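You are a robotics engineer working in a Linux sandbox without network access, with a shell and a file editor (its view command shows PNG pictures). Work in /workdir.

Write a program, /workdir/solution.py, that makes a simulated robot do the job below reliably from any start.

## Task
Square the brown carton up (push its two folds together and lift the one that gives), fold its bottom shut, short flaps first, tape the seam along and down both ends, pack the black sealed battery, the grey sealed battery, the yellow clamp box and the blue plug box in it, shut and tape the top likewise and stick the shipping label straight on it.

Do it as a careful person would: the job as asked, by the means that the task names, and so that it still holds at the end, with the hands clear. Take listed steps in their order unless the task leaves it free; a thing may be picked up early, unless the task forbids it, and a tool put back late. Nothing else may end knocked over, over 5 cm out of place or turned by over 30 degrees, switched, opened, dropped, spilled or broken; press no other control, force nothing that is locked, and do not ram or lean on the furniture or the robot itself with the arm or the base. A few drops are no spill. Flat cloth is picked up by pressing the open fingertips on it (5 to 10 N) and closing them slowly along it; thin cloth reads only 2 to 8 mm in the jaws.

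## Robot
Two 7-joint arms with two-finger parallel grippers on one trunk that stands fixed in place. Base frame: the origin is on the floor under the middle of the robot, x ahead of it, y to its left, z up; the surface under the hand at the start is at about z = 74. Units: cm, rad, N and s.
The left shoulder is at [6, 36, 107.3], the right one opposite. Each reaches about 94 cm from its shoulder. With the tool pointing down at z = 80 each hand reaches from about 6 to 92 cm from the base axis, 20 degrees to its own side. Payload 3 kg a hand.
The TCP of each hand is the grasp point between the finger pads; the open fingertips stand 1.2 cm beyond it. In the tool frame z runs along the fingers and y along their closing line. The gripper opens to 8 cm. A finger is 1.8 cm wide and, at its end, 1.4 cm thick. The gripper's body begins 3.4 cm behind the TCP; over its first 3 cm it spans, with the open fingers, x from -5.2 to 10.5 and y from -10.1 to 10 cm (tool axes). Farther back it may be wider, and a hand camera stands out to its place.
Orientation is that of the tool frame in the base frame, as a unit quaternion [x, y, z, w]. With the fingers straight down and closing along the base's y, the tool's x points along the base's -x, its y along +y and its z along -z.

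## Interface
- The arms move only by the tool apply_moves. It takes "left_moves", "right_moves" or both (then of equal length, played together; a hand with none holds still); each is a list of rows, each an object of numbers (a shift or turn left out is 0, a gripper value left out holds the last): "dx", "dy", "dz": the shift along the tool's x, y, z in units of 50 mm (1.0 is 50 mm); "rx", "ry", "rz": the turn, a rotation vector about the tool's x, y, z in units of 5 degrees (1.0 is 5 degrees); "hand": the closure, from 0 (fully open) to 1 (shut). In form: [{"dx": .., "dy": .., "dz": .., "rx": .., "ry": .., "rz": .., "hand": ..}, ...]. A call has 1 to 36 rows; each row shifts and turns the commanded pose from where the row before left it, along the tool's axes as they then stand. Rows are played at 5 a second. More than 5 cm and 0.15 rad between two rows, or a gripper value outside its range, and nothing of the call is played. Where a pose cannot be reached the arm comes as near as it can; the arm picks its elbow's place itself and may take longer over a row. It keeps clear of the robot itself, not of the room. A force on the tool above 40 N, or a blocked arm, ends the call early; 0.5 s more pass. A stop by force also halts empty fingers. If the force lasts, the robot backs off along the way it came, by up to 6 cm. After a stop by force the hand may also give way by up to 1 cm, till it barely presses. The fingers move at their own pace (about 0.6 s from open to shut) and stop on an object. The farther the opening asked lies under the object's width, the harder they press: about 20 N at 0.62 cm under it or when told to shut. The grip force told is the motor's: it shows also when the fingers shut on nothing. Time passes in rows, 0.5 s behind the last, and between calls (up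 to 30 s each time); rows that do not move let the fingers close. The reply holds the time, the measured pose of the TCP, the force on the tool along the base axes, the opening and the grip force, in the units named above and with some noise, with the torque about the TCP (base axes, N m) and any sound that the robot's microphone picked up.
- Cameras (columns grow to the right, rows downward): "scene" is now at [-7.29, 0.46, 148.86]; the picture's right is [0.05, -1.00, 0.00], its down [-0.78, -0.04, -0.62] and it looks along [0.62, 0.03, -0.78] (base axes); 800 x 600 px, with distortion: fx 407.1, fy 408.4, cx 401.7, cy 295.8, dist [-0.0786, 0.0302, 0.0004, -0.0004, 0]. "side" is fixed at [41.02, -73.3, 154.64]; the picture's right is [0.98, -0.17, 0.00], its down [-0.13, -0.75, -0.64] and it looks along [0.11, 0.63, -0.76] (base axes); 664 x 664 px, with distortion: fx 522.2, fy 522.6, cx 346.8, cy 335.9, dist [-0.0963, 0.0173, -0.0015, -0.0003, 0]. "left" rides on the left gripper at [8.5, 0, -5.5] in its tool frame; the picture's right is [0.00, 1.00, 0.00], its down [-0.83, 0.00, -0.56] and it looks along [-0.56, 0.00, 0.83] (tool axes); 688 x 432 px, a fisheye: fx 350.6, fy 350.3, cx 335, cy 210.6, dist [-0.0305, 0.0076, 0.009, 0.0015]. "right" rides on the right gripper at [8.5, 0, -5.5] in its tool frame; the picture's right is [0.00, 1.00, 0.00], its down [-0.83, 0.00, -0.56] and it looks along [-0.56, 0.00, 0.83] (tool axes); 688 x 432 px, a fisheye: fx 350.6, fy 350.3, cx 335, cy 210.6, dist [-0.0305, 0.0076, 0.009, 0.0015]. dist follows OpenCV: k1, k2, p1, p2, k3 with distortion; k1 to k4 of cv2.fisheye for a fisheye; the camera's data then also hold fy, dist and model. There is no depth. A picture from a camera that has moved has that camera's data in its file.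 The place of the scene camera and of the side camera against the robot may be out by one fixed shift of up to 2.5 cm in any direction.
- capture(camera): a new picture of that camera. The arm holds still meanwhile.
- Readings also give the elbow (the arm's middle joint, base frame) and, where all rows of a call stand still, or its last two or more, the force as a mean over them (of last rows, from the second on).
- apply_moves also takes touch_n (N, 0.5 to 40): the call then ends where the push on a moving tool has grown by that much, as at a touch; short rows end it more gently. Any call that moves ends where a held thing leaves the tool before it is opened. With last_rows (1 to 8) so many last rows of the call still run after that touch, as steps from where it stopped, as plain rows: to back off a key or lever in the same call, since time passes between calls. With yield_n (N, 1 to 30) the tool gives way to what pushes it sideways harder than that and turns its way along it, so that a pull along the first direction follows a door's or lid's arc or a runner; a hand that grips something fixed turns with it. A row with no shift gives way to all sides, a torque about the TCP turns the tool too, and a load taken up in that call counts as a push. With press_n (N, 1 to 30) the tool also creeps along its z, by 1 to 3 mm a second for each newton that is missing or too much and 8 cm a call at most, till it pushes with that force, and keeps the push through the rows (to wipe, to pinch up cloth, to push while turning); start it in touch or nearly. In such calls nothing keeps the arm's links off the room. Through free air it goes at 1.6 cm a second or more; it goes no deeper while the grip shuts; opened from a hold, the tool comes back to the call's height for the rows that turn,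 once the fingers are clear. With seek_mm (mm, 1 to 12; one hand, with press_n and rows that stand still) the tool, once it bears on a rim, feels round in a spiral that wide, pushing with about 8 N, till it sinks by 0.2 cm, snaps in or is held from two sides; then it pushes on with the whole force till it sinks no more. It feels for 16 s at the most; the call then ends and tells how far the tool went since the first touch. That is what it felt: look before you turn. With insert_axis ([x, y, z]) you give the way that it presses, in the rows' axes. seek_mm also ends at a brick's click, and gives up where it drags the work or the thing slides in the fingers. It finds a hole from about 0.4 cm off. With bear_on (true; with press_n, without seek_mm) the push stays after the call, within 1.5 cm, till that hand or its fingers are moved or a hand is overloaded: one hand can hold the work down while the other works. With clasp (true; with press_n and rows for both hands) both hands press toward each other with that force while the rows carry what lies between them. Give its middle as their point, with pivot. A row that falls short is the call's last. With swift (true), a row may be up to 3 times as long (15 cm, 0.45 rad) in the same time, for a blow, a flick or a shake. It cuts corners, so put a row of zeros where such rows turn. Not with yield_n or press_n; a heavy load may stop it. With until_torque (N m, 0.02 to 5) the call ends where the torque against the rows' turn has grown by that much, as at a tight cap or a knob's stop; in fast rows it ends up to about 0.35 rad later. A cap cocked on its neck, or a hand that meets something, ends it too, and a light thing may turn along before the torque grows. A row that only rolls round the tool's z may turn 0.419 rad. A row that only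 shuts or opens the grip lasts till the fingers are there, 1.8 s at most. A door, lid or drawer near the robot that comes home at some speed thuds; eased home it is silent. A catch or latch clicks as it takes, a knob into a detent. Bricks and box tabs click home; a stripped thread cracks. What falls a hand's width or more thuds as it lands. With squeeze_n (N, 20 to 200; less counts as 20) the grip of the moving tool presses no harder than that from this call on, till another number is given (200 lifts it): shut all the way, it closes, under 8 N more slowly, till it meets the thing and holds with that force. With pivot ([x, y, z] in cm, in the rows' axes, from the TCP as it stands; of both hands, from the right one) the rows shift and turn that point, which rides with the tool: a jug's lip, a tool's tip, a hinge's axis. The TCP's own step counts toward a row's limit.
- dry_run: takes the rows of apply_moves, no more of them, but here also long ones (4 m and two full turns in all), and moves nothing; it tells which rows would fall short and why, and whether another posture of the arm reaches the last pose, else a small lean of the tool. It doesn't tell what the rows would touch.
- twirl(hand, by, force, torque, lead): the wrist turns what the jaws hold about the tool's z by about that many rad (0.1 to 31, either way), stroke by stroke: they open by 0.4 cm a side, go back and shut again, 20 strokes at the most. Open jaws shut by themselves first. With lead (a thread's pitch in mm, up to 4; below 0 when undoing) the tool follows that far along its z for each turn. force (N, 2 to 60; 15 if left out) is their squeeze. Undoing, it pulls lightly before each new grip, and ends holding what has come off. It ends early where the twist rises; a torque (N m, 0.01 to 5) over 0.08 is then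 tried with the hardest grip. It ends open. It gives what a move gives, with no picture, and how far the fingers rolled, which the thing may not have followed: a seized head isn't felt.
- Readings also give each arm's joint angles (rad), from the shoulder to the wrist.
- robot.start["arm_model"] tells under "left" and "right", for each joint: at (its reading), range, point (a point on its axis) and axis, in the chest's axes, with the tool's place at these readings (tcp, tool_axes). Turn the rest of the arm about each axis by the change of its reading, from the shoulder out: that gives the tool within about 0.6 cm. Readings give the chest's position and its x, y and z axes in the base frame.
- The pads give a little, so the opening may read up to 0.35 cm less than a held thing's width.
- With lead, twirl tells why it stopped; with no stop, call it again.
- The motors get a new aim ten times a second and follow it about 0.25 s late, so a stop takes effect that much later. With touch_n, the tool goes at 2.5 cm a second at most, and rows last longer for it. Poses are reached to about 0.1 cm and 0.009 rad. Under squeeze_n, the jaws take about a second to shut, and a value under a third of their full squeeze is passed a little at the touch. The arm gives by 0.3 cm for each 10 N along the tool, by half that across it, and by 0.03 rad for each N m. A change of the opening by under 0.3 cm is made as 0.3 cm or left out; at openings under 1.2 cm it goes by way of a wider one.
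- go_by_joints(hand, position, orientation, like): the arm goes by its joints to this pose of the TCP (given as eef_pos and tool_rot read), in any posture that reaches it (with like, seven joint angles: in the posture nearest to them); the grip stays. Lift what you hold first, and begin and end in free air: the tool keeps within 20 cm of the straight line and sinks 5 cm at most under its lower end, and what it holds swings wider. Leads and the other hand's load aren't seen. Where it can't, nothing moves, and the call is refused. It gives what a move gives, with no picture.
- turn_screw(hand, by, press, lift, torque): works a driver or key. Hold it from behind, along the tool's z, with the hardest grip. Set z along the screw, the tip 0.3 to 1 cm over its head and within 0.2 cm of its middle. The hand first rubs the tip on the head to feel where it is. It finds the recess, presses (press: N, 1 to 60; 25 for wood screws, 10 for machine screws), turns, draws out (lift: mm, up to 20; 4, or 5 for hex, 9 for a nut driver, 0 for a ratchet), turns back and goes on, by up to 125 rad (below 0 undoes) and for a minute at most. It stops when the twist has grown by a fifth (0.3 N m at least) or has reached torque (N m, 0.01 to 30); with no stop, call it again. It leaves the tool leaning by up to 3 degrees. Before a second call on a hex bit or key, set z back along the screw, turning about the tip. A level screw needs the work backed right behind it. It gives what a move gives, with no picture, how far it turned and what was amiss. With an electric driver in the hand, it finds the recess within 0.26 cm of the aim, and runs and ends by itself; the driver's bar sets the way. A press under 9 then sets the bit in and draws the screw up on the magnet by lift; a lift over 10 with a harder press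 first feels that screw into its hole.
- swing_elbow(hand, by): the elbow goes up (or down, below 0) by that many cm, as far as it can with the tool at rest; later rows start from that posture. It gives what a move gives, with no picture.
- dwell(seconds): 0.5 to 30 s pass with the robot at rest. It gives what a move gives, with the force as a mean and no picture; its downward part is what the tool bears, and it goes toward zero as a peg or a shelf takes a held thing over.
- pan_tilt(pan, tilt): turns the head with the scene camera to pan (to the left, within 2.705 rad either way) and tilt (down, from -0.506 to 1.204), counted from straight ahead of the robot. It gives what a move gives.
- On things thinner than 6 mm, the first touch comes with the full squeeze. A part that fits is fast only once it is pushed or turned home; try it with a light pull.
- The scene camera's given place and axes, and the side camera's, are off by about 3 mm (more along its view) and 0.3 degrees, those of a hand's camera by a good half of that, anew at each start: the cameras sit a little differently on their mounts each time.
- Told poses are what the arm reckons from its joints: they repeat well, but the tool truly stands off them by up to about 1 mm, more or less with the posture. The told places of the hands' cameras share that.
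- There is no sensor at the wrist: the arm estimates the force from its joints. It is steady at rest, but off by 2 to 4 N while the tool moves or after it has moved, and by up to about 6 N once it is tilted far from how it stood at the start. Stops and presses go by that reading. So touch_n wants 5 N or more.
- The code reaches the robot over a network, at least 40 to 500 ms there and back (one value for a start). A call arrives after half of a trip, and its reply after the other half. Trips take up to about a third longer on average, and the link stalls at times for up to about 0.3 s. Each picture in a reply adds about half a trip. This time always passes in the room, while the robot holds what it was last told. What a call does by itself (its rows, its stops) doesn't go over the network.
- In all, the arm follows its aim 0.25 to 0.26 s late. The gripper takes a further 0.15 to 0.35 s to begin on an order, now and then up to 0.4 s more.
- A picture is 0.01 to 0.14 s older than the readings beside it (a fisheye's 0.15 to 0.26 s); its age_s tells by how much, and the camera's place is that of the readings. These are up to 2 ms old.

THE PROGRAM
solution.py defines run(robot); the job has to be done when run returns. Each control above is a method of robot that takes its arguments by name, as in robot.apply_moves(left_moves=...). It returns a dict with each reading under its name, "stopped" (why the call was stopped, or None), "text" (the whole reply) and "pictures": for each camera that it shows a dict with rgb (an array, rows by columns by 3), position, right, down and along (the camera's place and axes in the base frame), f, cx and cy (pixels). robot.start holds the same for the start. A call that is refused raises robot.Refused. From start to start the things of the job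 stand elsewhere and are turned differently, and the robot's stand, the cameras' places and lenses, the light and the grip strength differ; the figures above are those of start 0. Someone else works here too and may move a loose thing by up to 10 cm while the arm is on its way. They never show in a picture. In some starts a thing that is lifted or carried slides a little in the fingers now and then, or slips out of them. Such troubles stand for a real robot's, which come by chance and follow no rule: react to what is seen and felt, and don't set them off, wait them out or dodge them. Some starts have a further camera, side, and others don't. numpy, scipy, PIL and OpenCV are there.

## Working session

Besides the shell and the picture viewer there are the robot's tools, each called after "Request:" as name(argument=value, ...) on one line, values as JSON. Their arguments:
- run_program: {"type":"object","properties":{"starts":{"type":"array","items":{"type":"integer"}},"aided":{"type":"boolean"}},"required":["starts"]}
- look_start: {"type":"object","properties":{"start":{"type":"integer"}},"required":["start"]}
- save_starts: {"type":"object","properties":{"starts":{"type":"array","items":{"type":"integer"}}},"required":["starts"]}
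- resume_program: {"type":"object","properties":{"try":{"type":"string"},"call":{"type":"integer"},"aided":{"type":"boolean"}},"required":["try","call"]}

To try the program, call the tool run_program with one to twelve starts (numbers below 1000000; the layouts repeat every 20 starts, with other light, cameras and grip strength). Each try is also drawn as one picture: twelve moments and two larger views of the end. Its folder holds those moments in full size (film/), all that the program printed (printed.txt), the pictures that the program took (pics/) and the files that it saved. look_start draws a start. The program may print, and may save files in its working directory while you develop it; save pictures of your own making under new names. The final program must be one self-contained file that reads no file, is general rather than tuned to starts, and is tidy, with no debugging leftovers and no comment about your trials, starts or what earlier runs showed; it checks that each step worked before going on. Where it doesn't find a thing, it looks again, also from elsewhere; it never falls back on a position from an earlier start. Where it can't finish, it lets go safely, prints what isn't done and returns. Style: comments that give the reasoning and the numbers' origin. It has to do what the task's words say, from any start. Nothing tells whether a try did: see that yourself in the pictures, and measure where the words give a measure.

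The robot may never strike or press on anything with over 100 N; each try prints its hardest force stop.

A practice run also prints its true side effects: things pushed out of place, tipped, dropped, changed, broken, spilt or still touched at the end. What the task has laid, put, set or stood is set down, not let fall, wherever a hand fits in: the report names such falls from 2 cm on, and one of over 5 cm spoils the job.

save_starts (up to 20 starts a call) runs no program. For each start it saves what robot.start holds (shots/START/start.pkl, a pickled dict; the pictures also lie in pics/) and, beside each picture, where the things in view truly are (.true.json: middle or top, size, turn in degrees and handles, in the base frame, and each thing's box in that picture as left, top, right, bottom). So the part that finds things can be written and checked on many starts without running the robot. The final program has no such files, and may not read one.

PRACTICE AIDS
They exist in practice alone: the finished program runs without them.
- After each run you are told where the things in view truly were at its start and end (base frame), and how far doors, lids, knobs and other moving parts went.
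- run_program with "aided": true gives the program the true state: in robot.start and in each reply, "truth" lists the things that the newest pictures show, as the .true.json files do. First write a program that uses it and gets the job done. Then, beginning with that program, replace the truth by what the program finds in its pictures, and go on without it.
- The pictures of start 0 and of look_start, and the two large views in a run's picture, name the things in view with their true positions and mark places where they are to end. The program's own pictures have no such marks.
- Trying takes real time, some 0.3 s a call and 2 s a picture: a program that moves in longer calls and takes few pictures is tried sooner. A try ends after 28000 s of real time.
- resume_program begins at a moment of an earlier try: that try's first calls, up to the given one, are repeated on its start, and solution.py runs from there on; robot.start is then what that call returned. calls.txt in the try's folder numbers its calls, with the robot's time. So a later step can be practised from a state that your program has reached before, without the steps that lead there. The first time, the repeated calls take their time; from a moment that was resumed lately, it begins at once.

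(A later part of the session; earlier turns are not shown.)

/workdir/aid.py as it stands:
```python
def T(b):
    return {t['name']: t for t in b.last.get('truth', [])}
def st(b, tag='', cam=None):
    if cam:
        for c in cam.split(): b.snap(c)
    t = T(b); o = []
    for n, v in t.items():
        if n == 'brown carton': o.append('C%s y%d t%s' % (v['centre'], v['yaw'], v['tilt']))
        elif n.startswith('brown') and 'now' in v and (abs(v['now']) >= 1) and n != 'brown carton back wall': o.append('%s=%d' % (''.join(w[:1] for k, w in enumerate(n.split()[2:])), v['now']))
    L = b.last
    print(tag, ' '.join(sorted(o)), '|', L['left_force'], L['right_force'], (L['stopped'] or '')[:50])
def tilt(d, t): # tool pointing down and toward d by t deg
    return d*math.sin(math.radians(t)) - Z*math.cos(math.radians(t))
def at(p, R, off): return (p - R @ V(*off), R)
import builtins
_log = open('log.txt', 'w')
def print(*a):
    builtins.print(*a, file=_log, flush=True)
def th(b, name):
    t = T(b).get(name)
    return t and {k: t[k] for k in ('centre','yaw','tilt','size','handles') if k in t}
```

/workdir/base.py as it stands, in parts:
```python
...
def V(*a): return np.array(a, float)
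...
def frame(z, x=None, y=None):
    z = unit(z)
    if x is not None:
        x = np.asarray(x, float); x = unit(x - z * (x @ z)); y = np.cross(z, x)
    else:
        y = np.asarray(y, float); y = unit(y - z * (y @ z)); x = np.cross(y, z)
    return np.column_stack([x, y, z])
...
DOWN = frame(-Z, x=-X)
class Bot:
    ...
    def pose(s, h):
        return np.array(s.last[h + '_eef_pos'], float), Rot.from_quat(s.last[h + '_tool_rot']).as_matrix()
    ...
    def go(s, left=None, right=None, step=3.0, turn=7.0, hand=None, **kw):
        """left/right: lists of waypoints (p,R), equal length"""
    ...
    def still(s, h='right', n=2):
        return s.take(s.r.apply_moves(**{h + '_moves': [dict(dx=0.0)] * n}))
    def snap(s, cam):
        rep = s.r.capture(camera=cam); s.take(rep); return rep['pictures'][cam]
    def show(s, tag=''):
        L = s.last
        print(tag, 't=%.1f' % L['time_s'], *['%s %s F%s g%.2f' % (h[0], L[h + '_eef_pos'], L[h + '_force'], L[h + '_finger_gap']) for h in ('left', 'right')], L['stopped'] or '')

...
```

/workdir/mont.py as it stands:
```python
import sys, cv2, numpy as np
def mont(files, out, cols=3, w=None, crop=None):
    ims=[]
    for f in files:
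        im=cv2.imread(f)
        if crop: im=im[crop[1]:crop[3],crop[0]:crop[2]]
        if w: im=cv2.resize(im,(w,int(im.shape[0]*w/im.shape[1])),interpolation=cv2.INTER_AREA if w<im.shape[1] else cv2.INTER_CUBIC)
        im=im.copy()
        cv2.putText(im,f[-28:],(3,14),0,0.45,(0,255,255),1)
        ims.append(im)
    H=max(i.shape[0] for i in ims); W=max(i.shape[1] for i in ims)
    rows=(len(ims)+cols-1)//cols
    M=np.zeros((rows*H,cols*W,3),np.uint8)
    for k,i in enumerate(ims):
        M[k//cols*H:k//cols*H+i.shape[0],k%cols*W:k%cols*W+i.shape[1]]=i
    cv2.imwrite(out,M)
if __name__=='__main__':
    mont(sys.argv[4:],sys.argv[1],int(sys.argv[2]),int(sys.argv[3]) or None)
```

```bash
cd /workdir; for d in runs/008*; do echo $d; cut -c1-260 $d/log.txt; done
```

```text
runs/008_start0
 t=4.7 l [48.56, 22.54, 109.47] F[-2.3, -1.3, -0.2] g8.00 r [64.82, -36.7, 82.05] F[-2.3, -1.0, 0.7] g2.82 
 t=6.9 l [48.55, 22.57, 109.46] F[-2.7, -1.3, -0.3] g8.00 r [67.79, -36.87, 81.53] F[-3.7, -1.7, 0.5] g2.82 
{'centre': [72.8, -38.3, 81.5], 'yaw': -95.0, 'tilt': 0, 'size': [7.6, 11.4, 0.0]}
1.06 20.0
{'centre': [72.8, -38.3, 81.7], 'yaw': -95.0, 'tilt': 0, 'size': [7.6, 11.4, 0.0]}
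 t=10.7 l [48.55, 22.58, 109.45] F[-2.2, -1.2, -0.5] g8.00 r [66.93, -36.82, 83.68] F[0.0, -1.9, 2.8] g0.03 
[0.0, -1.9, 2.8]
{'centre': [71.3, -38.2, 83.7], 'yaw': -95.0, 'tilt': 37, 'size': [7.6, 11.4, 0.0]}
 t=12.7 l [48.56, 22.58, 109.45] F[-2.2, -1.0, -0.6] g8.00 r [65.85, -36.73, 86.53] F[-2.3, -1.5, 0.6] g0.03 
[-2.3, -1.5, 0.6]
{'centre': [70.6, -38.1, 84.1], 'yaw': -95.0, 'tilt': 27, 'size': [7.6, 11.4, 0.0]}
 t=15.3 l [48.56, 22.58, 109.45] F[-1.2, -1.3, -0.2] g8.00 r [63.79, -36.56, 90.43] F[-2.1, -1.5, 0.4] g0.03 
[-2.1, -1.5, 0.4]
{'centre': [67.5, -37.8, 86.4], 'yaw': -95.0, 'tilt': 49, 'size': [7.6, 11.4, 0.0]}
 t=18.0 l [48.56, 22.56, 109.45] F[-0.8, -0.5, -0.5] g8.00 r [61.84, -36.37, 95.49] F[-2.2, -1.5, -1.7] g0.03 
[-2.2, -1.5, -1.7]
{'centre': [65.5, -37.6, 91.5], 'yaw': -95.0, 'tilt': 49, 'size': [7.6, 11.4, 0.0]}
runs/008_start1
2.18 30.9 {'centre': [39.4, -34.8, 76.9], 'yaw': 35.0, 'tilt': 0, 'size': [30.7, 12.5, 5.8], 'handles': [[32.7, -41.6, 76.9]]}
 t=7.7 l [43.12, 12.38, 76.33] F[-0.8, 0.9, 1.2] g4.77 r [35.72, -39.34, 76.91] F[1.2, 2.4, 5.4] g2.18 stopped in row 7 (left hand): the force on the tool changed by as much as was asked; the commanded pose now lies on the row's line, as far along as the tool 
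[0.9, 1.0, 4.3] [-0.04, 0.48, -0.15] 30.7
[-0.8, 1.9, -3.9] [-0.32, 0.35, -0.16] 2.18 31.2
{'centre': [39.4, -34.9, 88.8], 'yaw': 34.0, 'tilt': 0, 'size': [30.7, 12.5, 5.8], 'handles': [[32.6, -41.5, 88.9]]}
[0.9, 1.8, -9.0] [0.47, 0.22, -0.3] 2.18 [0.494, 0.276, -0.361, 2.276, 1.745, 1.56, 0.618]
{'centre': [57.2, -8.6, 96.2], 'yaw': 100.0, 'tilt': 90, 'size': [30.7, 12.5, 5.8], 'handles': [[55.4, -8.7, 105.6]]}
 t=26.3 l [43.11, 12.37, 76.38] F[-0.3, 0.2, 0.4] g4.77 r [55.35, -8.65, 96.06] F[0.8, 2.5, -7.3] g2.18 stopped in row 17 (right hand): the force on the tool changed by as much as was asked; the commanded pose now lies on the row's line, as far along as the to
189]
chest position: [-0.02, 0.01, 107.29]
chest axes: [[1.0, 0.0, 0.0], [0.0, 1.0, 0.0], [0.0, 0.0, 1.0]]
head pan, tilt: [0.173, 0.958]
stopped in row 17 (right hand): the force on the tool changed by as much as was asked; the commanded pose now lies on the row's line, as far along as the tool got
roller [52.12119257 -8.6830084  76.37279062] {'centre': [57.1, -8.6, 90.6], 'yaw': 112.0, 'tilt': 90, 'size': [30.7, 12.5, 5.8], 'handles': [[55.4, -8.6, 100.0]]}
 t=29.3 l [43.12, 12.36, 76.45] F[0.5, -0.4, 2.4] g4.81 r [45.21, -8.62, 96.03] F[2.1, 2.2, -2.2] g2.18 
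[0.55, 0.26, -0.26] {'centre': [47.0, -8.5, 90.6], 'yaw': 88.0, 'tilt': 91, 'size': [30.7, 12.5, 5.8], 'handles': [[45.3, -8.6, 100.0]]}
 t=32.3 l [43.14, 12.36, 76.37] F[-0.2, -0.9, -0.3] g4.81 r [43.26, -8.7, 101.0] F[1.0, 2.3, -9.6] g2.18 
[0.45, 0.16, -0.34] {'centre': [45.0, -8.6, 95.6], 'yaw': 76.0, 'tilt': 91, 'size': [30.7, 12.5, 5.8], 'handles': [[43.3, -8.7, 104.9]]}
[{'name': 'brown carton', 'centre': [43.2, 8.3, 74.2], 'size': [24.0, 10.1, 0.4], 'yaw': -83.0, 'tilt': 0, 'foot_top_z': [74.0, 74.3]}, {'name': 'black sealed battery', 'centre': [45.0, 26.8, 76.9], 'size': [9.7, 4.3, 5.8], 'yaw': -179.0, 'tilt': 0, 'foot_top_
runs/008_start13
down C[36.8, 6.6, 74.2] y-91 t0 lw=2 rw=2 | [0.1, -1.0, 0.6] [1.7, -1.4, 1.2] 
touch C[36.8, 7.4, 74.2] y-91 t0 lw=2 rw=2 | [0.3, 0.7, 0.8] [0.7, -3.5, 0.5] stopped in row 11 (right hand): the force on the t
 t=6.7 l [36.98, 20.44, 75.4] F[0.3, 0.7, 0.8] g3.99 r [36.22, -22.72, 75.52] F[0.7, -3.5, 0.5] g3.99 stopped in row 11 (right hand): the force on the tool changed by as much as was asked; the commanded pose now lies on the row's line, as far along as the tool
a0 28.147784858894774
8 C[36.8, 7.6, 74.7] y-91 t3 lw=2 rw=2 | [0.4, 4.4, 0.0] [0.8, -6.4, -1.2] 
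16 C[36.8, 7.8, 75.4] y-91 t6 lw=2 rw=2 | [0.8, 10.8, 0.6] [2.1, -13.6, 1.3] 
24 C[36.8, 7.8, 76.3] y-91 t10 lw=2 rw=2 | [0.2, 10.0, 1.0] [1.7, -11.8, 0.2] 
30 C[36.8, 7.8, 76.8] y-91 t13 lw=2 rw=2 | [0.1, 6.0, 0.2] [1.9, -8.2, 0.0] 
35 C[36.8, 7.7, 77.3] y-91 t15 lw=2 rw=2 | [0.9, 0.0, 0.2] [0.2, -2.5, -0.6] 
left tilt C[36.7, 7.8, 77.3] y-91 t15 lw=2 rw=2 | [1.4, -0.2, 0.3] [0.9, -3.0, -0.9] 
45 C[36.8, 8.6, 78.1] y-91 t19 lw=2 rw=2 | [1.6, 0.1, 0.5] [3.0, -3.1, -0.9] 
back 22 C[36.8, 7.9, 76.0] y-91 t9 lw=2 rw=2 | [1.1, -0.1, 0.1] [3.2, -1.3, 1.9] 
75 C[36.8, 9.9, 79.1] y-91 t24 lw=8 rw=8 | [1.8, 2.1, 0.6] [1.5, -2.5, -0.4] stopped in row 12 (right hand): the force on the t
back 35 C[36.8, 9.5, 76.4] y-92 t11 lw=8 rw=8 | [0.9, 0.7, 1.0] [0.8, -0.6, 1.4] 
90 C[37.2, 11.7, 78.7] y-91 t22 lw=11 rw=11 | [3.2, 1.3, 2.3] [1.3, -4.2, 1.7] stopped in row 9 (right hand): the force on the to
back 45 C[37.4, 12.9, 78.9] y-91 t23 lw=10 rw=10 | [2.5, 2.9, 2.2] [2.3, -4.9, 2.6] stopped in row 3 (right hand): the force on the to
 C[37.4, 12.9, 78.9] y-91 t23 lw=10 rw=10 | [2.5, 2.9, 2.2] [2.3, -4.9, 2.6] 
```

```bash
cd /workdir; python3 -c "
from mont import *
import glob
f=lambda p:sorted(glob.glob(p))
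a=f('runs/008_start1/pics/0*right.png')[1:]+f('runs/008_start1/pics/0*left.png')[1:]
b=f('runs/008_start0/pics/0*right.png')[1:]
mont(a+b,'v/a.png',4,480)
mont(f('runs/008_start1/pics/0*scene.png')[1:]+f('runs/008_start0/pics/0*side.png')[1:],'v/b.png',4,480,(250,130,650,530))
"
```

```text
(no output)
```

View /workdir/v/a.png

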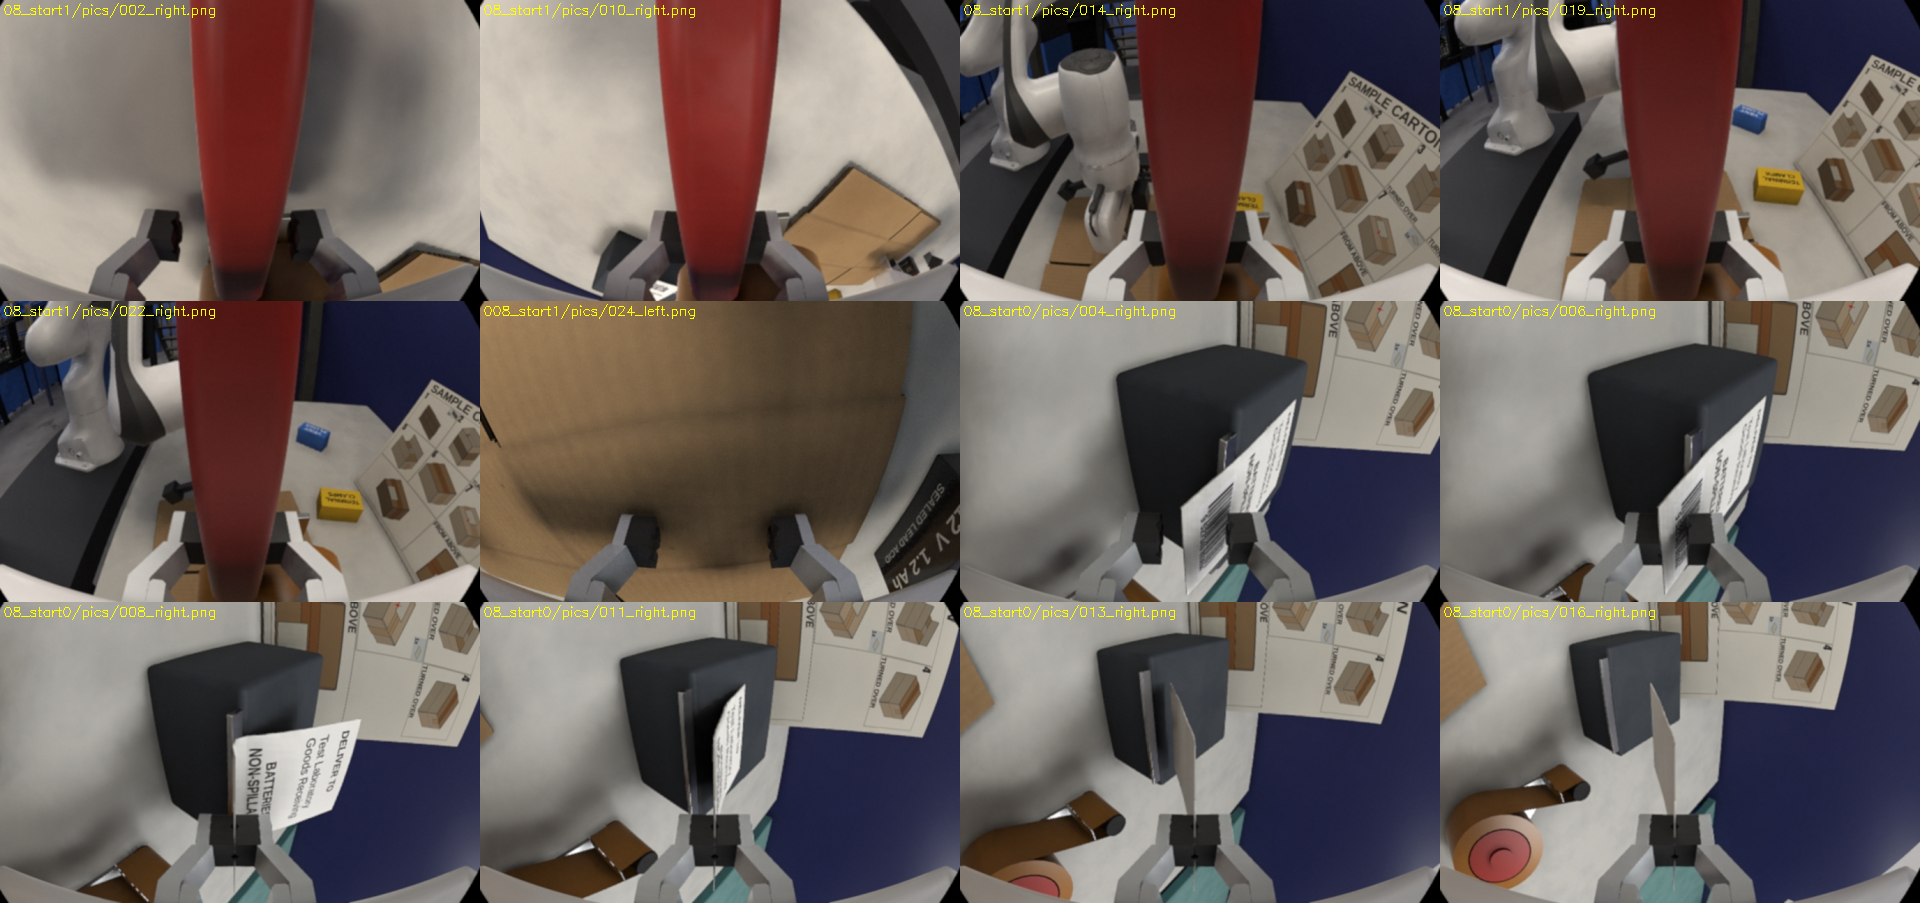

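View /workdir/v/b.png

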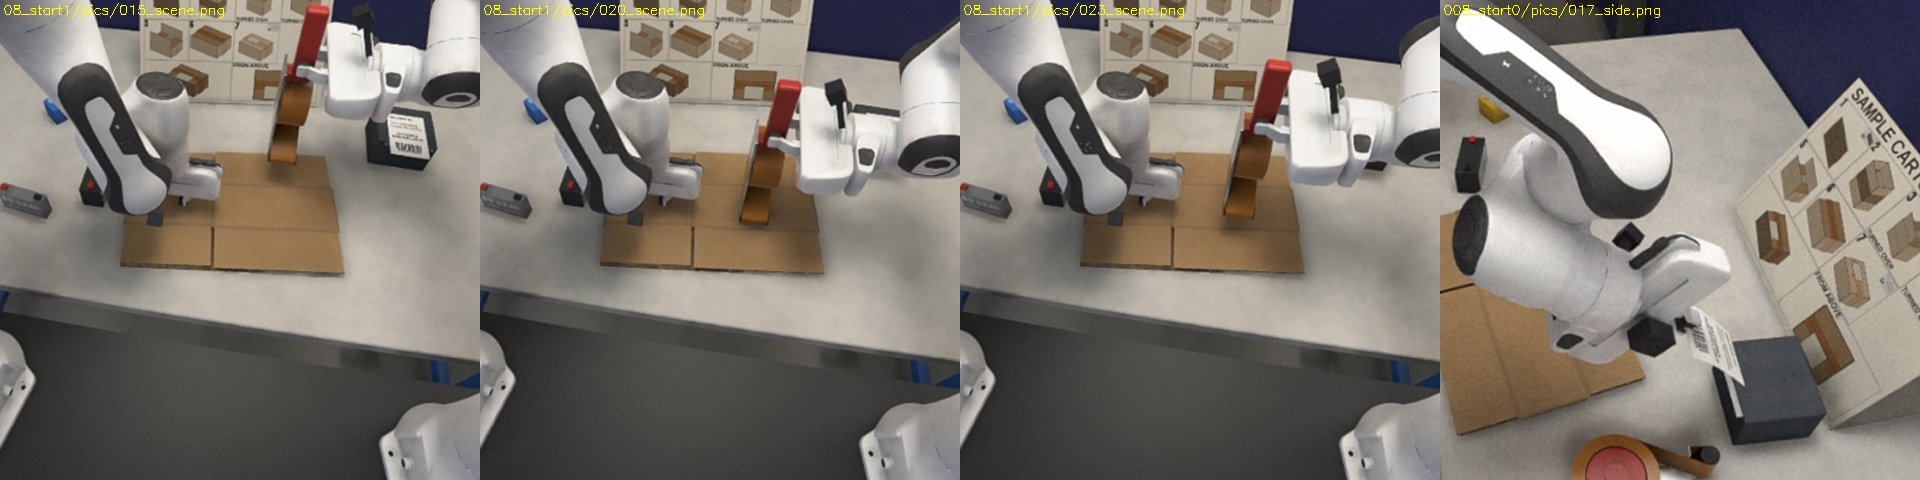

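```bash
cd /workdir; cat > e3.py <<'E'
def expA(b):
    c = T(b)['brown carton']; yaw = math.radians(c['yaw'])
    u = V(math.cos(yaw), math.sin(yaw), 0); v = np.cross(Z, u); o = V(c['centre'][0], c['centre'][1], 74)
    def P(a, bb, h): return o + a*u + bb*v + h*Z
    def RR(t): return frame(tilt(-u, t), x=-u)
    CL = (0.9, 0, 1.2); CR = (0.9, 0, 1.2)
    RL = frame(tilt(u, 5), x=u)
    b.go(left=[at(P(-12.6,0,10), RL, CL),at(P(-12.6,0,.3), RL, CL)], right=[at(P(30.2,0,10), RR(15), CR),at(P(30.2,0,0.5), RR(15), CR)], hand=0.5, step=4, turn=8)
    st(b,'down')
    b.go(right=at(P(27.5,0,0.5), RR(15), CR), step=.25, touch_n=8); st(b,'touch'); b.show()
    p,R=b.pose('right'); c0=p+R@V(*CR); a0=(c0-o)@u; print('a0',a0)
    def arc(phi, t, s, dr=0):
        R = RR(t); r = 17.2+dr
        f = P(a0-17.2 + r*math.cos(math.radians(phi)), 0, 0.3 + r*math.sin(math.radians(phi)))
        return at(f + s*R[:,2], R, CR)
    for phi,t,s,dr in [(2,15,.4,-.4),(6,15,.4,-.6),(10,15,.4,-.6),(15,15,.4,-.5),(22,15,.4,-.4),(30,15,.4,-.3),(35,40,.4,-.1),(35,60,.4,0),(38,60,2,0)]:
        b.go(right=arc(phi,t,s,dr), step=.7, turn=6); st(b,phi)
    RL = frame(tilt(u, 47), x=u)
    b.go(left=at(P(-12.4,0,1.6), RL, CL), step=.3, turn=7); st(b,'left tilt','scene')
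    b.go(right=[arc(a,60,2) for a in (45,)], step=2); st(b,45)
    b.go(right=[arc(a,60,2) for a in (38,30,22)], step=2); st(b,'back 22')
    b.go(right=[arc(a,60,2) for a in (30,38,45,55,65,75)], step=2); st(b,75)
    b.go(right=[arc(a,60,2) for a in (65,55,45,35)], step=2); st(b,'back 35')
    b.go(right=[arc(a,60,2) for a in (45,55,65,75,85,90)], step=2); st(b,90)
    b.go(right=[arc(a,60,2) for a in (85,75,65,55,45)], step=2); st(b,'back 45')
    st(b,'','scene')

def expB(b):
    g = T(b)['red tape gun']; yaw = math.radians(g['yaw'])
    gx = V(math.cos(yaw), math.sin(yaw), 0); gy = np.cross(Z, gx); G = np.column_stack([gx, gy, Z])
    grip = V(*g['centre']) + G @ V(-5.5, -1.83, 0)
    R = frame(-Z, x=-gx)
    c = T(b)['brown carton']; o = V(*c['centre'])
    b.go(right=[(grip + 10*Z, R), (grip, R)], left=[(V(o[0], o[1]+8, 88), DOWN), (V(o[0], o[1]+8, 77.5), DOWN)], hand=0.4, step=4)
    r = b.grip('right', 1, squeeze_n=200)
    b.go(left=(V(o[0], o[1]+8, 75), DOWN), step=.3, touch_n=15); b.show()
    b.go(right=(grip + 12*Z, R), step=3)
    roller = R.T @ G @ V(19.7, -3.15, 0); GT = R.T @ G
    def gun(p, lean):
        ax = -Z*math.cos(math.radians(lean)) + X*math.sin(math.radians(lean))
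        Gn = frame(-Y, x=ax); Rn = Gn @ GT.T
        return p - Rn @ roller, Rn
    b.go(right=[(V(48,o[1]-27,108), R)], step=4, turn=8)
    for dy, lean in ((-8,45),(-15,-36),(-22,15)):
        y = o[1] + dy
        b.go(right=[gun(V(o[0]+10,y,79), lean)], step=3, turn=8); b.show(lean)
        b.go(right=gun(V(o[0]+10,y,75), lean), step=.5, touch_n=9); b.show(); print(b.last['right_wrist_torque'])
        p, Rn = b.pose('right'); q = p + Rn @ roller; print('roller', q, th(b,'red tape gun'))
        b.go(right=gun(q - .4*Z, lean)); b.still(); b.show();print(b.last['right_wrist_torque'])
        b.go(right=gun(q - 8*X - .4*Z, lean), step=1); b.show(); print(b.last['right_wrist_torque'], th(b,'red tape gun'))
        b.go(right=gun(q - 10*X + 4*Z, lean), step=1); b.show(); print(b.last['right_wrist_torque'], th(b,'red tape gun'))
        b.snap('scene')
    print([t['name'] for t in b.last['truth']])

def expC(b):
    l = T(b)['shipping label']; yaw = math.radians(l['yaw'] + 90)
    f = V(math.cos(yaw), math.sin(yaw), 0); s = np.cross(Z, f)
    edge = V(*l['centre']) - 5.7*f
    def RT(t): return frame(tilt(f, t), x=s)
    R = RT(45)
    p = edge + 0.0*f + 1.0*s
    b.go(right=[(p - 6*f + 10*Z, R), (p - 3*f + .5*Z, R)], hand=0.65, step=4); b.show()
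    b.go(right=(p, R), step=.7); b.show()
    r = b.grip('right', 1, 5); print(r['right_finger_gap'], r['right_finger_force'])
    b.snap('right'); print(th(b,'shipping label'))
    b.go(right=[(p + d[0]*f + d[1]*Z, R) for d in ((-1,2),(-2,5),(-4,9),(-6,14))], step=1.5); b.show(); print(th(b,'shipping label'))
    b.snap('right')
    R = RT(30)
    q = V(40,-18,90)
    b.go(right=(q, R), step=3); print(th(b,'shipping label'))
    for d in ((0,-5),(0,-8),(1,-10),(1,-11.5)):
        b.go(right=(q + d[0]*f + d[1]*Z, R), step=1); b.show()
        b.snap('right'); print(th(b,'shipping label'))
    b.grip('right', 0.7, 4); b.snap('right'); print(th(b,'shipping label'))
    b.go(right=(q -3*f - 11*Z, R), step=1); b.show(); b.snap('right'); print(th(b,'shipping label'))
    b.go(right=(q -4*f - 3*Z, R), step=1); b.show(); b.snap('right'); print(th(b,'shipping label'))

def run(robot):
    b = Bot(robot)
    x = T(b)['brown carton']['centre'][0]
    {36.8: expA, 43.1: expB, 43.2: expC}[x](b)
E
cat base.py camlib.py aid.py e3.py > solution.py
```

```text
(no output)
```

Request:
run_program(starts=[13,1,0], aided=true)

```text
start 13: the program ran to its end; ended at 33 s after 20 calls; force stops 4, the hardest at 53 N; side effects: pk carton left is still touched; pk carton right is still touched; picture: runs/009_start13/film.png
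truly, at the start (base frame, cm): brown carton middle [36.8, 6.6, 74.2], turned -91.0 degrees; black sealed battery middle [50.5, 41.9, 76.9], turned 51.0 degrees; brown carton inside top [32.3, 6.7, 82.8], turned -91.0 degrees; grey sealed battery middle [60.7, 35.0, 76.9], turned 50.0 degrees; yellow clamp box middle [38.6, 38.9, 76.0], turned 98.0 degrees; blue plug box middle [64.2, 11.9, 76.2], turned 13.0 degrees; shipping label middle [60.5, -35.0, 81.5], turned -90.0 degrees; brown carton back top flap middle [45.8, -10.5, 75.2], turned to 0.0 degrees (shut 90.0, open 0.0); carton leaflet middle [82.9, -10.0, 87.3], turned -90.0 degrees; brown carton front top flap middle [46.2, 6.4, 74.2], turned to 0.0 degrees (shut 90.0, open 0.0); brown carton right top flap middle [45.4, -14.1, 74.5], turned to -0.0 degrees (shut 90.0, open 0.0); brown carton left top flap middle [45.8, 10.0, 74.9], turned to 0.0 degrees (shut 90.0, open 0.0); brown carton back wall middle [36.4, -10.4, 75.2], turned to 178.0 degrees (shut 90.0, open 0.0); brown carton right wall middle [36.4, -13.9, 74.5], turned to 2.0 degrees (shut 90.0, open 0.0); brown carton left wall middle [36.8, 10.1, 74.9], turned to 2.0 degrees (shut 90.0, open 0.0); label feeder middle [63.1, -35.0, 77.7], turned -90.0 degrees
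truly, at the end (base frame, cm): brown carton middle [37.7, 13.0, 79.2], turned -91.0 degrees; black sealed battery middle [50.5, 41.9, 76.9], turned 51.0 degrees; brown carton inside top [33.4, 16.8, 87.1], turned -91.0 degrees; grey sealed battery middle [60.7, 35.0, 76.9], turned 50.0 degrees; yellow clamp box middle [38.6, 38.9, 76.0], turned 98.0 degrees; blue plug box middle [64.2, 11.9, 76.2], turned 13.0 degrees; shipping label middle [60.5, -35.0, 81.5], turned -90.0 degrees; brown carton right wall middle [37.4, -5.2, 88.7], turned to 5.4 degrees (shut 90.0, open 0.0); brown carton left wall middle [37.8, 16.7, 78.8], turned to 5.4 degrees (shut 90.0, open 0.0); brown carton back wall middle [37.4, -1.5, 88.2], turned to 174.6 degrees (shut 90.0, open 0.0); brown carton right bottom flap middle [28.4, -5.0, 88.6], turned to -0.0 degrees (shut 90.0, open 0.0); brown carton right top flap middle [46.4, -5.4, 88.6], turned to -0.0 degrees (shut 90.0, open 0.0); brown carton left top flap middle [46.8, 16.5, 78.8], turned to 0.0 degrees (shut 90.0, open 0.0); brown carton left bottom flap middle [28.8, 16.9, 78.8], turned to 0.0 degrees (shut 90.0, open 0.0); brown carton back bottom flap middle [28.1, -1.3, 88.2], turned to 0.0 degrees (shut 90.0, open 0.0); brown carton back top flap middle [46.8, -1.7, 88.2], turned to 0.0 degrees (shut 90.0, open 0.0)
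truly, parts that move: brown carton back top flap turns from 90 (shut) to 0 (open) degrees: 0 at the start, 0 to 0 on the way, 0 at the end; brown carton front top flap turns from 90 (shut) to 0 (open) degrees: 0 at the start, 0 to 0 on the way, 0 at the end; brown carton right top flap turns from 90 (shut) to 0 (open) degrees: -0 at the start, -0 to -0 on the way, -0 at the end; brown carton left top flap turns from 90 (shut) to 0 (open) degrees: 0 at the start, 0 to 0 on the way, 0 at the end; brown carton back wall turns from 90 (shut) to 0 (open) degrees: 178 at the start, 171.4 to 178 on the way, 174.6 at the end; brown carton right wall turns from 90 (shut) to 0 (open) degrees: 2 at the start, 2 to 8.6 on the way, 5.4 at the end; brown carton left wall turns from 90 (shut) to 0 (open) degrees: 2 at the start, 2 to 8.6 on the way, 5.4 at the end; brown carton left bottom flap turns from 90 (shut) to 0 (open) degrees: 0 at the start, 0 to 0 on the way, 0 at the end

start 1: the program ran to its end; ended at 50 s after 26 calls; force stops 0; side effects: pk gun is still touched; picture: runs/009_start1/film.png
truly, at the start (base frame, cm): brown carton middle [43.1, 8.4, 74.2], turned -83.0 degrees; black sealed battery middle [45.0, 26.8, 76.9], turned -179.0 degrees; brown carton inside top [38.7, 7.8, 82.8], turned -83.0 degrees; grey sealed battery middle [37.6, 39.5, 76.9], turned 81.0 degrees; yellow clamp box middle [63.9, 15.5, 76.0], turned 167.0 degrees; blue plug box middle [64.9, 40.4, 76.2], turned 139.0 degrees; shipping label middle [63.0, -34.0, 81.5], turned -91.0 degrees; brown carton back top flap middle [54.5, -7.4, 75.2], turned to 0.0 degrees (shut 90.0, open 0.0); brown carton back wall middle [45.1, -8.5, 75.2], turned to 178.0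 degrees (shut 90.0, open 0.0); brown carton back bottom flap middle [35.8, -9.6, 75.2], turned to 0.0 degrees (shut 90.0, open 0.0); brown carton front top flap middle [52.4, 9.5, 74.2], turned to 0.0 degrees (shut 90.0, open 0.0); label feeder middle [65.6, -34.0, 77.7], turned -91.0 degrees; brown carton left top flap middle [51.6, 12.9, 74.9], turned to 0.0 degrees (shut 90.0, open 0.0); red tape gun middle [39.4, -34.7, 76.9], turned 34.0 degrees; brown carton left wall middle [42.7, 11.8, 74.9], turned to 2.0 degrees (shut 90.0, open 0.0); carton leaflet middle [83.1, 4.3, 87.3], turned -83.0 degrees
truly, at the end (base frame, cm): brown carton middle [43.2, 8.4, 74.2], turned -83.0 degrees; black sealed battery middle [45.0, 26.8, 76.9], turned -179.0 degrees; brown carton inside top [38.8, 7.9, 82.8], turned -83.0 degrees; grey sealed battery middle [37.6, 39.5, 76.9], turned 81.0 degrees; yellow clamp box middle [63.9, 15.5, 76.0], turned 167.0 degrees; blue plug box middle [64.9, 40.4, 76.2], turned 139.0 degrees; shipping label middle [63.0, -34.0, 81.5], turned -91.0 degrees; brown carton left wall middle [42.8, 11.9, 74.9], turned to 2.0 degrees (shut 90.0, open 0.0); red tape gun middle [43.8, -13.3, 95.3], turned 7.0 degrees; brown carton left top flap middle [51.7, 12.9, 74.9], turned to 0.0 degrees (shut 90.0, open 0.0); brown carton left bottom flap middle [33.9, 10.8, 74.9], turned to 0.0 degrees (shut 90.0, open 0.0); brown carton front top flap middle [52.5, 9.5, 74.2], turned to 0.1 degrees (shut 90.0, open 0.0); brown carton front bottom flap middle [33.9, 7.3, 74.2], turned to 0.0 degrees (shut 90.0, open 0.0); brown carton back wall middle [45.1, -8.5, 75.2], turned to 178.0 degrees (shut 90.0, open 0.0); brown carton back bottom flap middle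 [35.8, -9.6, 75.2], turned to 0.0 degrees (shut 90.0, open 0.0); brown carton back top flap middle [54.5, -7.4, 75.1], turned to 0.3 degrees (shut 90.0, open 0.0)
truly, parts that move: brown carton back top flap turns from 90 (shut) to 0 (open) degrees: 0 at the start, 0 to 0.5 on the way, 0.3 at the end; brown carton back wall turns from 90 (shut) to 0 (open) degrees: 178 at the start, 178 to 178 on the way, 178 at the end; brown carton back bottom flap turns from 90 (shut) to 0 (open) degrees: 0 at the start, 0 to 0 on the way, 0 at the end; brown carton front top flap turns from 90 (shut) to 0 (open) degrees: 0 at the start, 0 to 0.1 on the way, 0.1 at the end; brown carton left top flap turns from 90 (shut) to 0 (open) degrees: 0 at the start, 0 to 0 on the way, 0 at the end; brown carton left wall turns from 90 (shut) to 0 (open) degrees: 2 at the start, 2 to 2 on the way, 2 at the end; brown carton left bottom flap turns from 90 (shut) to 0 (open) degrees: 0 at the start, 0 to 0 on the way, 0 at the end; brown carton front bottom flap turns from 90 (shut) to 0 (open) degrees: 0 at the start, 0 to 0 on the way, 0 at the end

start 0: the program ran to its end; ended at 31 s after 21 calls; force stops 0; side effects: none; picture: runs/009_start0/film.png
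truly, at the start (base frame, cm): brown carton middle [43.2, -5.8, 74.2], turned -82.0 degrees; black sealed battery middle [40.6, 14.4, 76.9], turned 77.0 degrees; brown carton inside top [38.8, -6.5, 82.8], turned -82.0 degrees; grey sealed battery middle [58.9, 22.3, 76.9], turned -57.0 degrees; yellow clamp box middle [48.5, 32.6, 76.0], turned 30.0 degrees; blue plug box middle [66.3, 3.9, 76.2], turned 57.0 degrees; shipping label middle [72.8, -38.3, 81.5], turned -95.0 degrees; brown carton right top flap middle [55.1, -24.8, 74.5], turned to -0.0 degrees (shut 90.0, open 0.0); brown carton back top flap middle [55.0, -21.3, 75.2], turned to 0.0 degrees (shut 90.0, open 0.0); label feeder middle [75.4, -38.5, 77.7], turned -95.0 degrees; brown carton right wall middle [46.2, -26.2, 74.5], turned to 2.0 degrees (shut 90.0, open 0.0); red tape gun middle [50.1, -49.4, 76.9], turned 31.0 degrees; brown carton back wall middle [45.7, -22.7, 75.2], turned to 178.0 degrees (shut 90.0, open 0.0); brown carton right bottom flap middle [37.3, -27.4, 74.5], turned to -0.0 degrees (shut 90.0, open 0.0); brown carton back bottom flap middle [36.4, -24.0, 75.2], turned to 0.0 degrees (shut 90.0, open 0.0); carton leaflet middle [93.8, -23.7, 87.3], turned -91.0 degrees
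truly, at the end (base frame, cm): brown carton middle [39.8, -5.9, 74.2], turned -97.0 degrees; black sealed battery middle [40.6, 14.4, 76.9], turned 77.0 degrees; brown carton inside top [35.4, -5.4, 82.8], turned -97.0 degrees; grey sealed battery middle [58.9, 22.3, 76.9], turned -57.0 degrees; yellow clamp box middle [48.5, 32.6, 76.0], turned 30.0 degrees; blue plug box middle [66.3, 3.9, 76.2], turned 57.0 degrees; shipping label middle [37.8, -19.4, 75.4], turned -110.0 degrees; brown carton back wall middle [37.8, -22.8, 75.2], turned to 178.0 degrees (shut 90.0, open 0.0); brown carton back bottom flap middle [28.5, -21.7, 75.2], turned to 0.0 degrees (shut 90.0, open 0.0); brown carton right wall middle [37.4, -26.3, 74.5], turned to 2.0 degrees (shut 90.0, open 0.0); brown carton right bottom flap middle [28.5, -25.2, 74.5], turned to 0.0 degrees (shut 90.0, open 0.0); brown carton back top flap middle [47.1, -23.9, 75.2], turned to 0.0 degrees (shut 90.0, open 0.0); brown carton right top flap middle [46.3, -27.3, 74.5], turned to -0.0 degrees (shut 90.0, open 0.0); brown carton front bottom flap middle [30.5, -4.8, 74.2], turned to 0.1 degrees (shut 90.0, open 0.0); brown carton left wall middle [40.2, -2.4, 74.9], turned to 2.0 degrees (shut 90.0, open 0.0); brown carton left bottom flap middle [31.3, -1.3, 74.9], turned to 0.0 degrees (shut 90.0, open 0.0)
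truly, parts that move: brown carton right top flap turns from 90 (shut) to 0 (open) degrees: -0 at the start, -0 to -0 on the way, -0 at the end; brown carton back top flap turns from 90 (shut) to 0 (open) degrees: 0 at the start, 0 to 0 on the way, 0 at the end; brown carton right wall turns from 90 (shut) to 0 (open) degrees: 2 at the start, 2 to 2 on the way, 2 at the end; brown carton back wall turns from 90 (shut) to 0 (open) degrees: 178 at the start, 178 to 178 on the way, 178 at the end; brown carton right bottom flap turns from 90 (shut) to 0 (open) degrees: -0 at the start, -0 to -0 on the way, 0 at the end; brown carton back bottom flap turns from 90 (shut) to 0 (open) degrees: 0 at the start, 0 to 0 on the way, 0 at the end; brown carton front bottom flap turns from 90 (shut) to 0 (open) degrees: 0 at the start, 0 to 0.1 on the way, 0.1 at the end; brown carton left bottom flap turns from 90 (shut) to 0 (open) degrees: 0 at the start, 0 to 0 on the way, 0 at the end
```

```bash
cd /workdir; for d in runs/009*; do echo $d; cut -c1-150 $d/log.txt; done;  python3 -c "
from mont import *
import glob
f=lambda p:sorted(glob.glob(p))
mont(f('runs/009_start0/pics/0*right.png')[1:],'v/a.png',5,380)
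mont(f('runs/009_start1/pics/0*scene.png')[1:]+f('runs/009_start13/pics/0*scene.png')[1:],'v/b.png',5,380,(250,130,650,430))
import numpy as np
cv2.imwrite('v/a.png',np.vstack([cv2.imread('v/a.png'),cv2.imread('v/b.png')]))
"
```

```text
runs/009_start0
 t=4.5 l [48.53, 22.59, 109.47] F[-3.2, -0.2, 0.2] g8.00 r [64.26, -36.55, 82.02] F[-0.2, -0.9, 0.6] g2.82 
 t=6.3 l [48.55, 22.57, 109.46] F[-3.0, -0.1, 0.4] g8.00 r [67.19, -36.81, 81.44] F[-3.1, -2.5, 1.4] g2.82 
1.06 20.0
{'centre': [72.8, -38.3, 81.5], 'yaw': -95.0, 'tilt': 0, 'size': [7.6, 11.4, 0.0]}
 t=12.1 l [48.57, 22.55, 109.45] F[-2.2, -2.8, -0.5] g8.00 r [61.15, -36.35, 95.46] F[-3.3, -2.1, -1.0] g0.03 
{'centre': [65.0, -37.7, 90.4], 'yaw': -95.0, 'tilt': 55, 'size': [7.6, 11.4, 0.0]}
{'centre': [42.4, -19.1, 84.2], 'yaw': -95.0, 'tilt': 68, 'size': [7.6, 11.4, 0.0]}
 t=17.0 l [48.55, 22.57, 109.46] F[-0.6, -2.0, -0.3] g8.00 r [39.94, -17.97, 84.97] F[-1.8, -3.3, 0.4] g0.03 
{'centre': [43.6, -19.2, 79.9], 'yaw': -95.0, 'tilt': 53, 'size': [7.6, 11.4, 0.0]}
 t=18.8 l [48.55, 22.57, 109.46] F[-0.5, -1.8, -0.2] g8.00 r [39.99, -17.96, 81.94] F[-1.3, -4.3, 0.6] g0.03 
{'centre': [44.7, -19.3, 78.4], 'yaw': -95.0, 'tilt': 31, 'size': [7.6, 11.4, 0.0]}
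 t=20.5 l [48.55, 22.57, 109.46] F[0.0, -2.2, 0.2] g8.00 r [40.93, -18.06, 79.91] F[-0.5, -2.0, 0.4] g0.03 
{'centre': [45.9, -19.5, 77.4], 'yaw': -95.0, 'tilt': 10, 'size': [7.6, 11.4, 0.0]}
 t=22.1 l [48.54, 22.57, 109.46] F[-0.6, -2.8, 0.7] g8.00 r [40.84, -18.07, 78.83] F[-4.7, -1.6, 10.1] g0.13 
{'centre': [46.1, -19.5, 76.8], 'yaw': -95.0, 'tilt': 1, 'size': [7.6, 11.4, 0.0]}
{'centre': [45.4, -19.4, 76.6], 'yaw': -95.0, 'tilt': 0, 'size': [7.6, 11.4, 0.0]}
 t=27.4 l [48.57, 22.57, 109.45] F[-0.3, -1.5, -0.6] g8.00 r [37.02, -17.75, 78.99] F[2.1, -2.0, 0.5] g2.37 
{'centre': [41.3, -19.9, 76.6], 'yaw': -104.0, 'tilt': 0, 'size': [7.6, 11.4, 0.0]}
 t=30.3 l [48.56, 22.58, 109.45] F[0.4, -0.9, -0.2] g8.00 r [35.99, -17.62, 87.01] F[-1.1, -0.7, -0.3] g2.37 
{'centre': [37.8, -19.4, 75.4], 'yaw': -110.0, 'tilt': 0, 'size': [7.6, 11.4, 0.0]}
runs/009_start1
 t=8.0 l [43.07, 16.34, 76.19] F[-1.7, 0.0, 1.9] g4.77 r [35.7, -39.35, 76.93] F[0.2, 0.3, -0.2] g2.18 stopped in row 8 (left hand): the force on the 
45 t=16.1 l [43.09, 16.37, 76.16] F[-2.1, 0.4, 3.7] g4.77 r [41.27, 0.35, 95.22] F[1.0, 0.6, -9.2] g2.18 
 t=18.6 l [43.07, 16.38, 76.18] F[-0.5, 0.3, 0.9] g4.81 r [41.23, 0.41, 92.35] F[0.8, 3.1, -6.0] g2.18 stopped in row 8 (right hand): the force on the
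[0.35, 0.14, -0.31]
roller [53.32726145  0.40026413 76.48593146] {'centre': [46.5, 0.6, 89.9], 'yaw': 2.0, 'tilt': 91, 'size': [30.7, 12.5, 5.8], 'handles': [[38.5, 0.4, 
 t=20.9 l [43.08, 16.38, 76.18] F[-0.4, 0.3, 0.3] g4.81 r [41.64, 0.44, 92.43] F[-0.3, 2.2, 0.7] g2.18 
[0.36, -0.43, -0.27]
 t=23.3 l [43.08, 16.38, 76.18] F[-0.3, 0.2, -0.1] g4.81 r [33.62, 0.33, 92.55] F[0.9, 2.4, -2.8] g2.18 
[0.45, -0.76, -0.23] {'centre': [38.9, 0.5, 90.0], 'yaw': 2.0, 'tilt': 91, 'size': [30.7, 12.5, 5.8], 'handles': [[31.0, 0.3, 95.3]]}
 t=25.1 l [43.09, 16.38, 76.18] F[0.1, 0.4, 0.3] g4.81 r [31.6, 0.36, 96.85] F[1.1, 0.4, -10.5] g2.18 
[0.65, 0.28, -0.16] {'centre': [36.7, 0.5, 94.1], 'yaw': 2.0, 'tilt': 91, 'size': [30.7, 12.5, 5.8], 'handles': [[29.0, 0.3, 99.7]]}
-36 t=29.0 l [43.1, 16.37, 76.18] F[-0.5, -0.5, 1.0] g4.81 r [67.18, -6.61, 92.38] F[0.1, 2.2, -9.0] g2.18 
 t=31.4 l [43.09, 16.39, 76.24] F[0.7, -0.7, 1.8] g4.81 r [67.12, -6.58, 88.77] F[1.7, 1.3, -0.9] g2.26 
[0.41, 1.05, -0.15]
roller [52.25571776 -6.57204652 75.463402  ] {'centre': [64.9, -6.2, 83.7], 'yaw': 176.0, 'tilt': 92, 'size': [30.7, 12.5, 5.8], 'handles': [[69.8, -6
 t=33.7 l [43.09, 16.39, 76.22] F[0.3, -0.7, 1.5] g4.81 r [66.3, -6.58, 88.82] F[1.8, 2.3, -1.9] g2.26 
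[0.46, 0.97, -0.23]
 t=36.1 l [43.09, 16.39, 76.28] F[0.1, 0.2, 3.2] g4.81 r [58.34, -6.58, 89.11] F[2.0, 1.9, 1.6] g2.26 
[0.25, 0.56, -0.24] {'centre': [56.2, -6.4, 84.0], 'yaw': 177.0, 'tilt': 91, 'size': [30.7, 12.5, 5.8], 'handles': [[61.0, -6.6, 92.3]]}
 t=37.9 l [43.09, 16.39, 76.2] F[0.8, 0.7, 1.0] g4.81 r [56.35, -6.56, 93.15] F[0.2, 1.9, -9.3] g2.18 
[0.37, 0.12, -0.25] {'centre': [54.5, -6.3, 87.9], 'yaw': 177.0, 'tilt': 91, 'size': [30.7, 12.5, 5.8], 'handles': [[58.8, -6.6, 96.4]]}
15 t=40.7 l [43.08, 16.39, 76.2] F[0.4, 1.7, 1.1] g4.77 r [51.1, -13.66, 98.59] F[1.1, 1.2, -8.7] g2.18 
 t=43.0 l [43.08, 16.39, 76.32] F[0.3, 1.4, 2.2] g4.77 r [51.11, -13.52, 96.11] F[0.3, 2.2, -6.5] g2.18 stopped in row 7 (right hand): the force on th
[0.4, 0.12, -0.36]
roller [ 52.74337985 -13.441803    76.22688014] {'centre': [54.1, -13.3, 91.4], 'yaw': 9.0, 'tilt': 92, 'size': [30.7, 12.5, 5.8], 'handles': [[50.2, 
 t=45.3 l [43.1, 16.36, 76.5] F[-1.5, 1.2, 5.1] g4.77 r [50.66, -13.5, 95.92] F[0.9, 2.3, 1.6] g2.18 
[0.2, 0.0, -0.19]
 t=47.7 l [43.12, 16.36, 76.5] F[-0.6, 1.3, 4.8] g4.77 r [42.71, -13.55, 95.92] F[2.2, 1.0, 1.5] g2.18 
[0.24, -0.21, -0.15] {'centre': [45.9, -13.3, 91.3], 'yaw': 6.0, 'tilt': 92, 'size': [30.7, 12.5, 5.8], 'handles': [[41.7, -13.6, 99.8]]}
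 t=49.5 l [43.1, 16.33, 76.3] F[-2.2, 0.1, 0.2] g4.81 r [40.64, -13.52, 99.97] F[1.4, 2.3, -9.0] g2.18 
[0.53, 0.4, -0.2] {'centre': [43.8, -13.3, 95.3], 'yaw': 7.0, 'tilt': 92, 'size': [30.7, 12.5, 5.8], 'handles': [[39.7, -13.6, 103.9]]}
['brown carton', 'black sealed battery', 'brown carton inside', 'grey sealed battery', 'yellow clamp box', 'blue plug box', 'shipping label', 'brown c
runs/009_start13
down C[36.8, 6.6, 74.2] y-91 t0 lw=2 rw=2 | [-0.4, -0.9, 0.3] [0.8, -1.9, 1.0] stopped in row 15 (right hand): the force on the t
touch C[36.7, 7.4, 74.2] y-91 t0 lw=2 rw=2 | [0.3, -0.6, 0.3] [0.7, -0.8, 0.4] stopped in row 11 (right hand): the force on the t
 t=6.9 l [37.02, 20.4, 75.38] F[0.3, -0.6, 0.3] g3.99 r [36.26, -22.74, 75.44] F[0.7, -0.8, 0.4] g3.99 stopped in row 11 (right hand): the force on th
a0 28.167083716540404
2 C[36.7, 7.6, 74.2] y-91 t0 lw=2 rw=2 | [0.0, 4.9, -0.4] [0.9, -8.7, -0.1] 
6 C[36.7, 7.7, 74.5] y-91 t2 lw=2 rw=2 | [0.1, 8.5, -0.4] [2.4, -11.3, -0.6] 
10 C[36.7, 7.8, 74.8] y-91 t3 lw=2 rw=2 | [0.1, 10.1, -0.6] [1.2, -14.2, -0.7] 
15 C[36.7, 7.8, 75.2] y-91 t5 lw=2 rw=2 | [0.3, 12.3, -0.3] [0.2, -15.8, 0.6] 
22 C[36.7, 8.0, 75.8] y-91 t8 lw=2 rw=2 | [0.1, 17.5, 0.7] [0.8, -21.3, 1.5] 
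30 C[36.7, 8.4, 76.5] y-91 t11 lw=2 rw=2 | [-0.7, 25.2, 1.1] [-0.7, -31.3, 6.0] 
35 C[36.8, 7.8, 77.5] y-91 t16 lw=2 rw=2 | [0.7, 0.1, 0.1] [1.1, -3.1, -0.2] 
35 C[36.8, 7.7, 77.3] y-91 t15 lw=2 rw=2 | [0.4, 0.3, -0.4] [1.9, -2.4, 1.1] 
38 C[36.8, 7.8, 77.5] y-91 t16 lw=2 rw=2 | [0.8, -0.1, -0.6] [2.0, -4.1, -0.3] 
left tilt C[36.8, 7.8, 77.5] y-91 t16 lw=2 rw=2 | [1.1, 0.0, 0.4] [1.8, -3.0, 1.7] 
45 C[36.7, 8.6, 78.0] y-91 t19 lw=2 rw=2 | [1.1, 0.4, 1.0] [1.9, -3.7, -0.7] 
back 22 C[36.8, 7.0, 76.2] y-91 t10 lw=2 rw=2 | [1.8, -0.1, 1.0] [2.3, -2.7, 1.0] 
75 C[37.0, 10.4, 78.6] y-91 t22 lw=8 rw=8 | [2.8, 5.5, 2.7] [1.3, -5.7, 2.1] stopped in row 11 (right hand): the force on the t
back 35 C[37.1, 8.3, 76.9] y-91 t13 lw=5 rw=5 | [1.4, 0.8, 0.0] [1.7, -1.4, 1.5] 
90 C[37.5, 11.7, 78.8] y-91 t23 lw=8 rw=8 | [2.4, 2.9, 7.6] [1.6, -8.8, 4.3] stopped in row 8 (right hand): the force on the to
back 45 C[37.7, 13.0, 79.2] y-91 t25 lw=5 rw=5 | [0.3, 4.6, 6.4] [1.0, -6.3, 2.9] stopped in row 4 (right hand): the force on the to
 C[37.7, 13.0, 79.2] y-91 t25 lw=5 rw=5 | [0.3, 4.6, 6.4] [1.0, -6.3, 2.9] 
```

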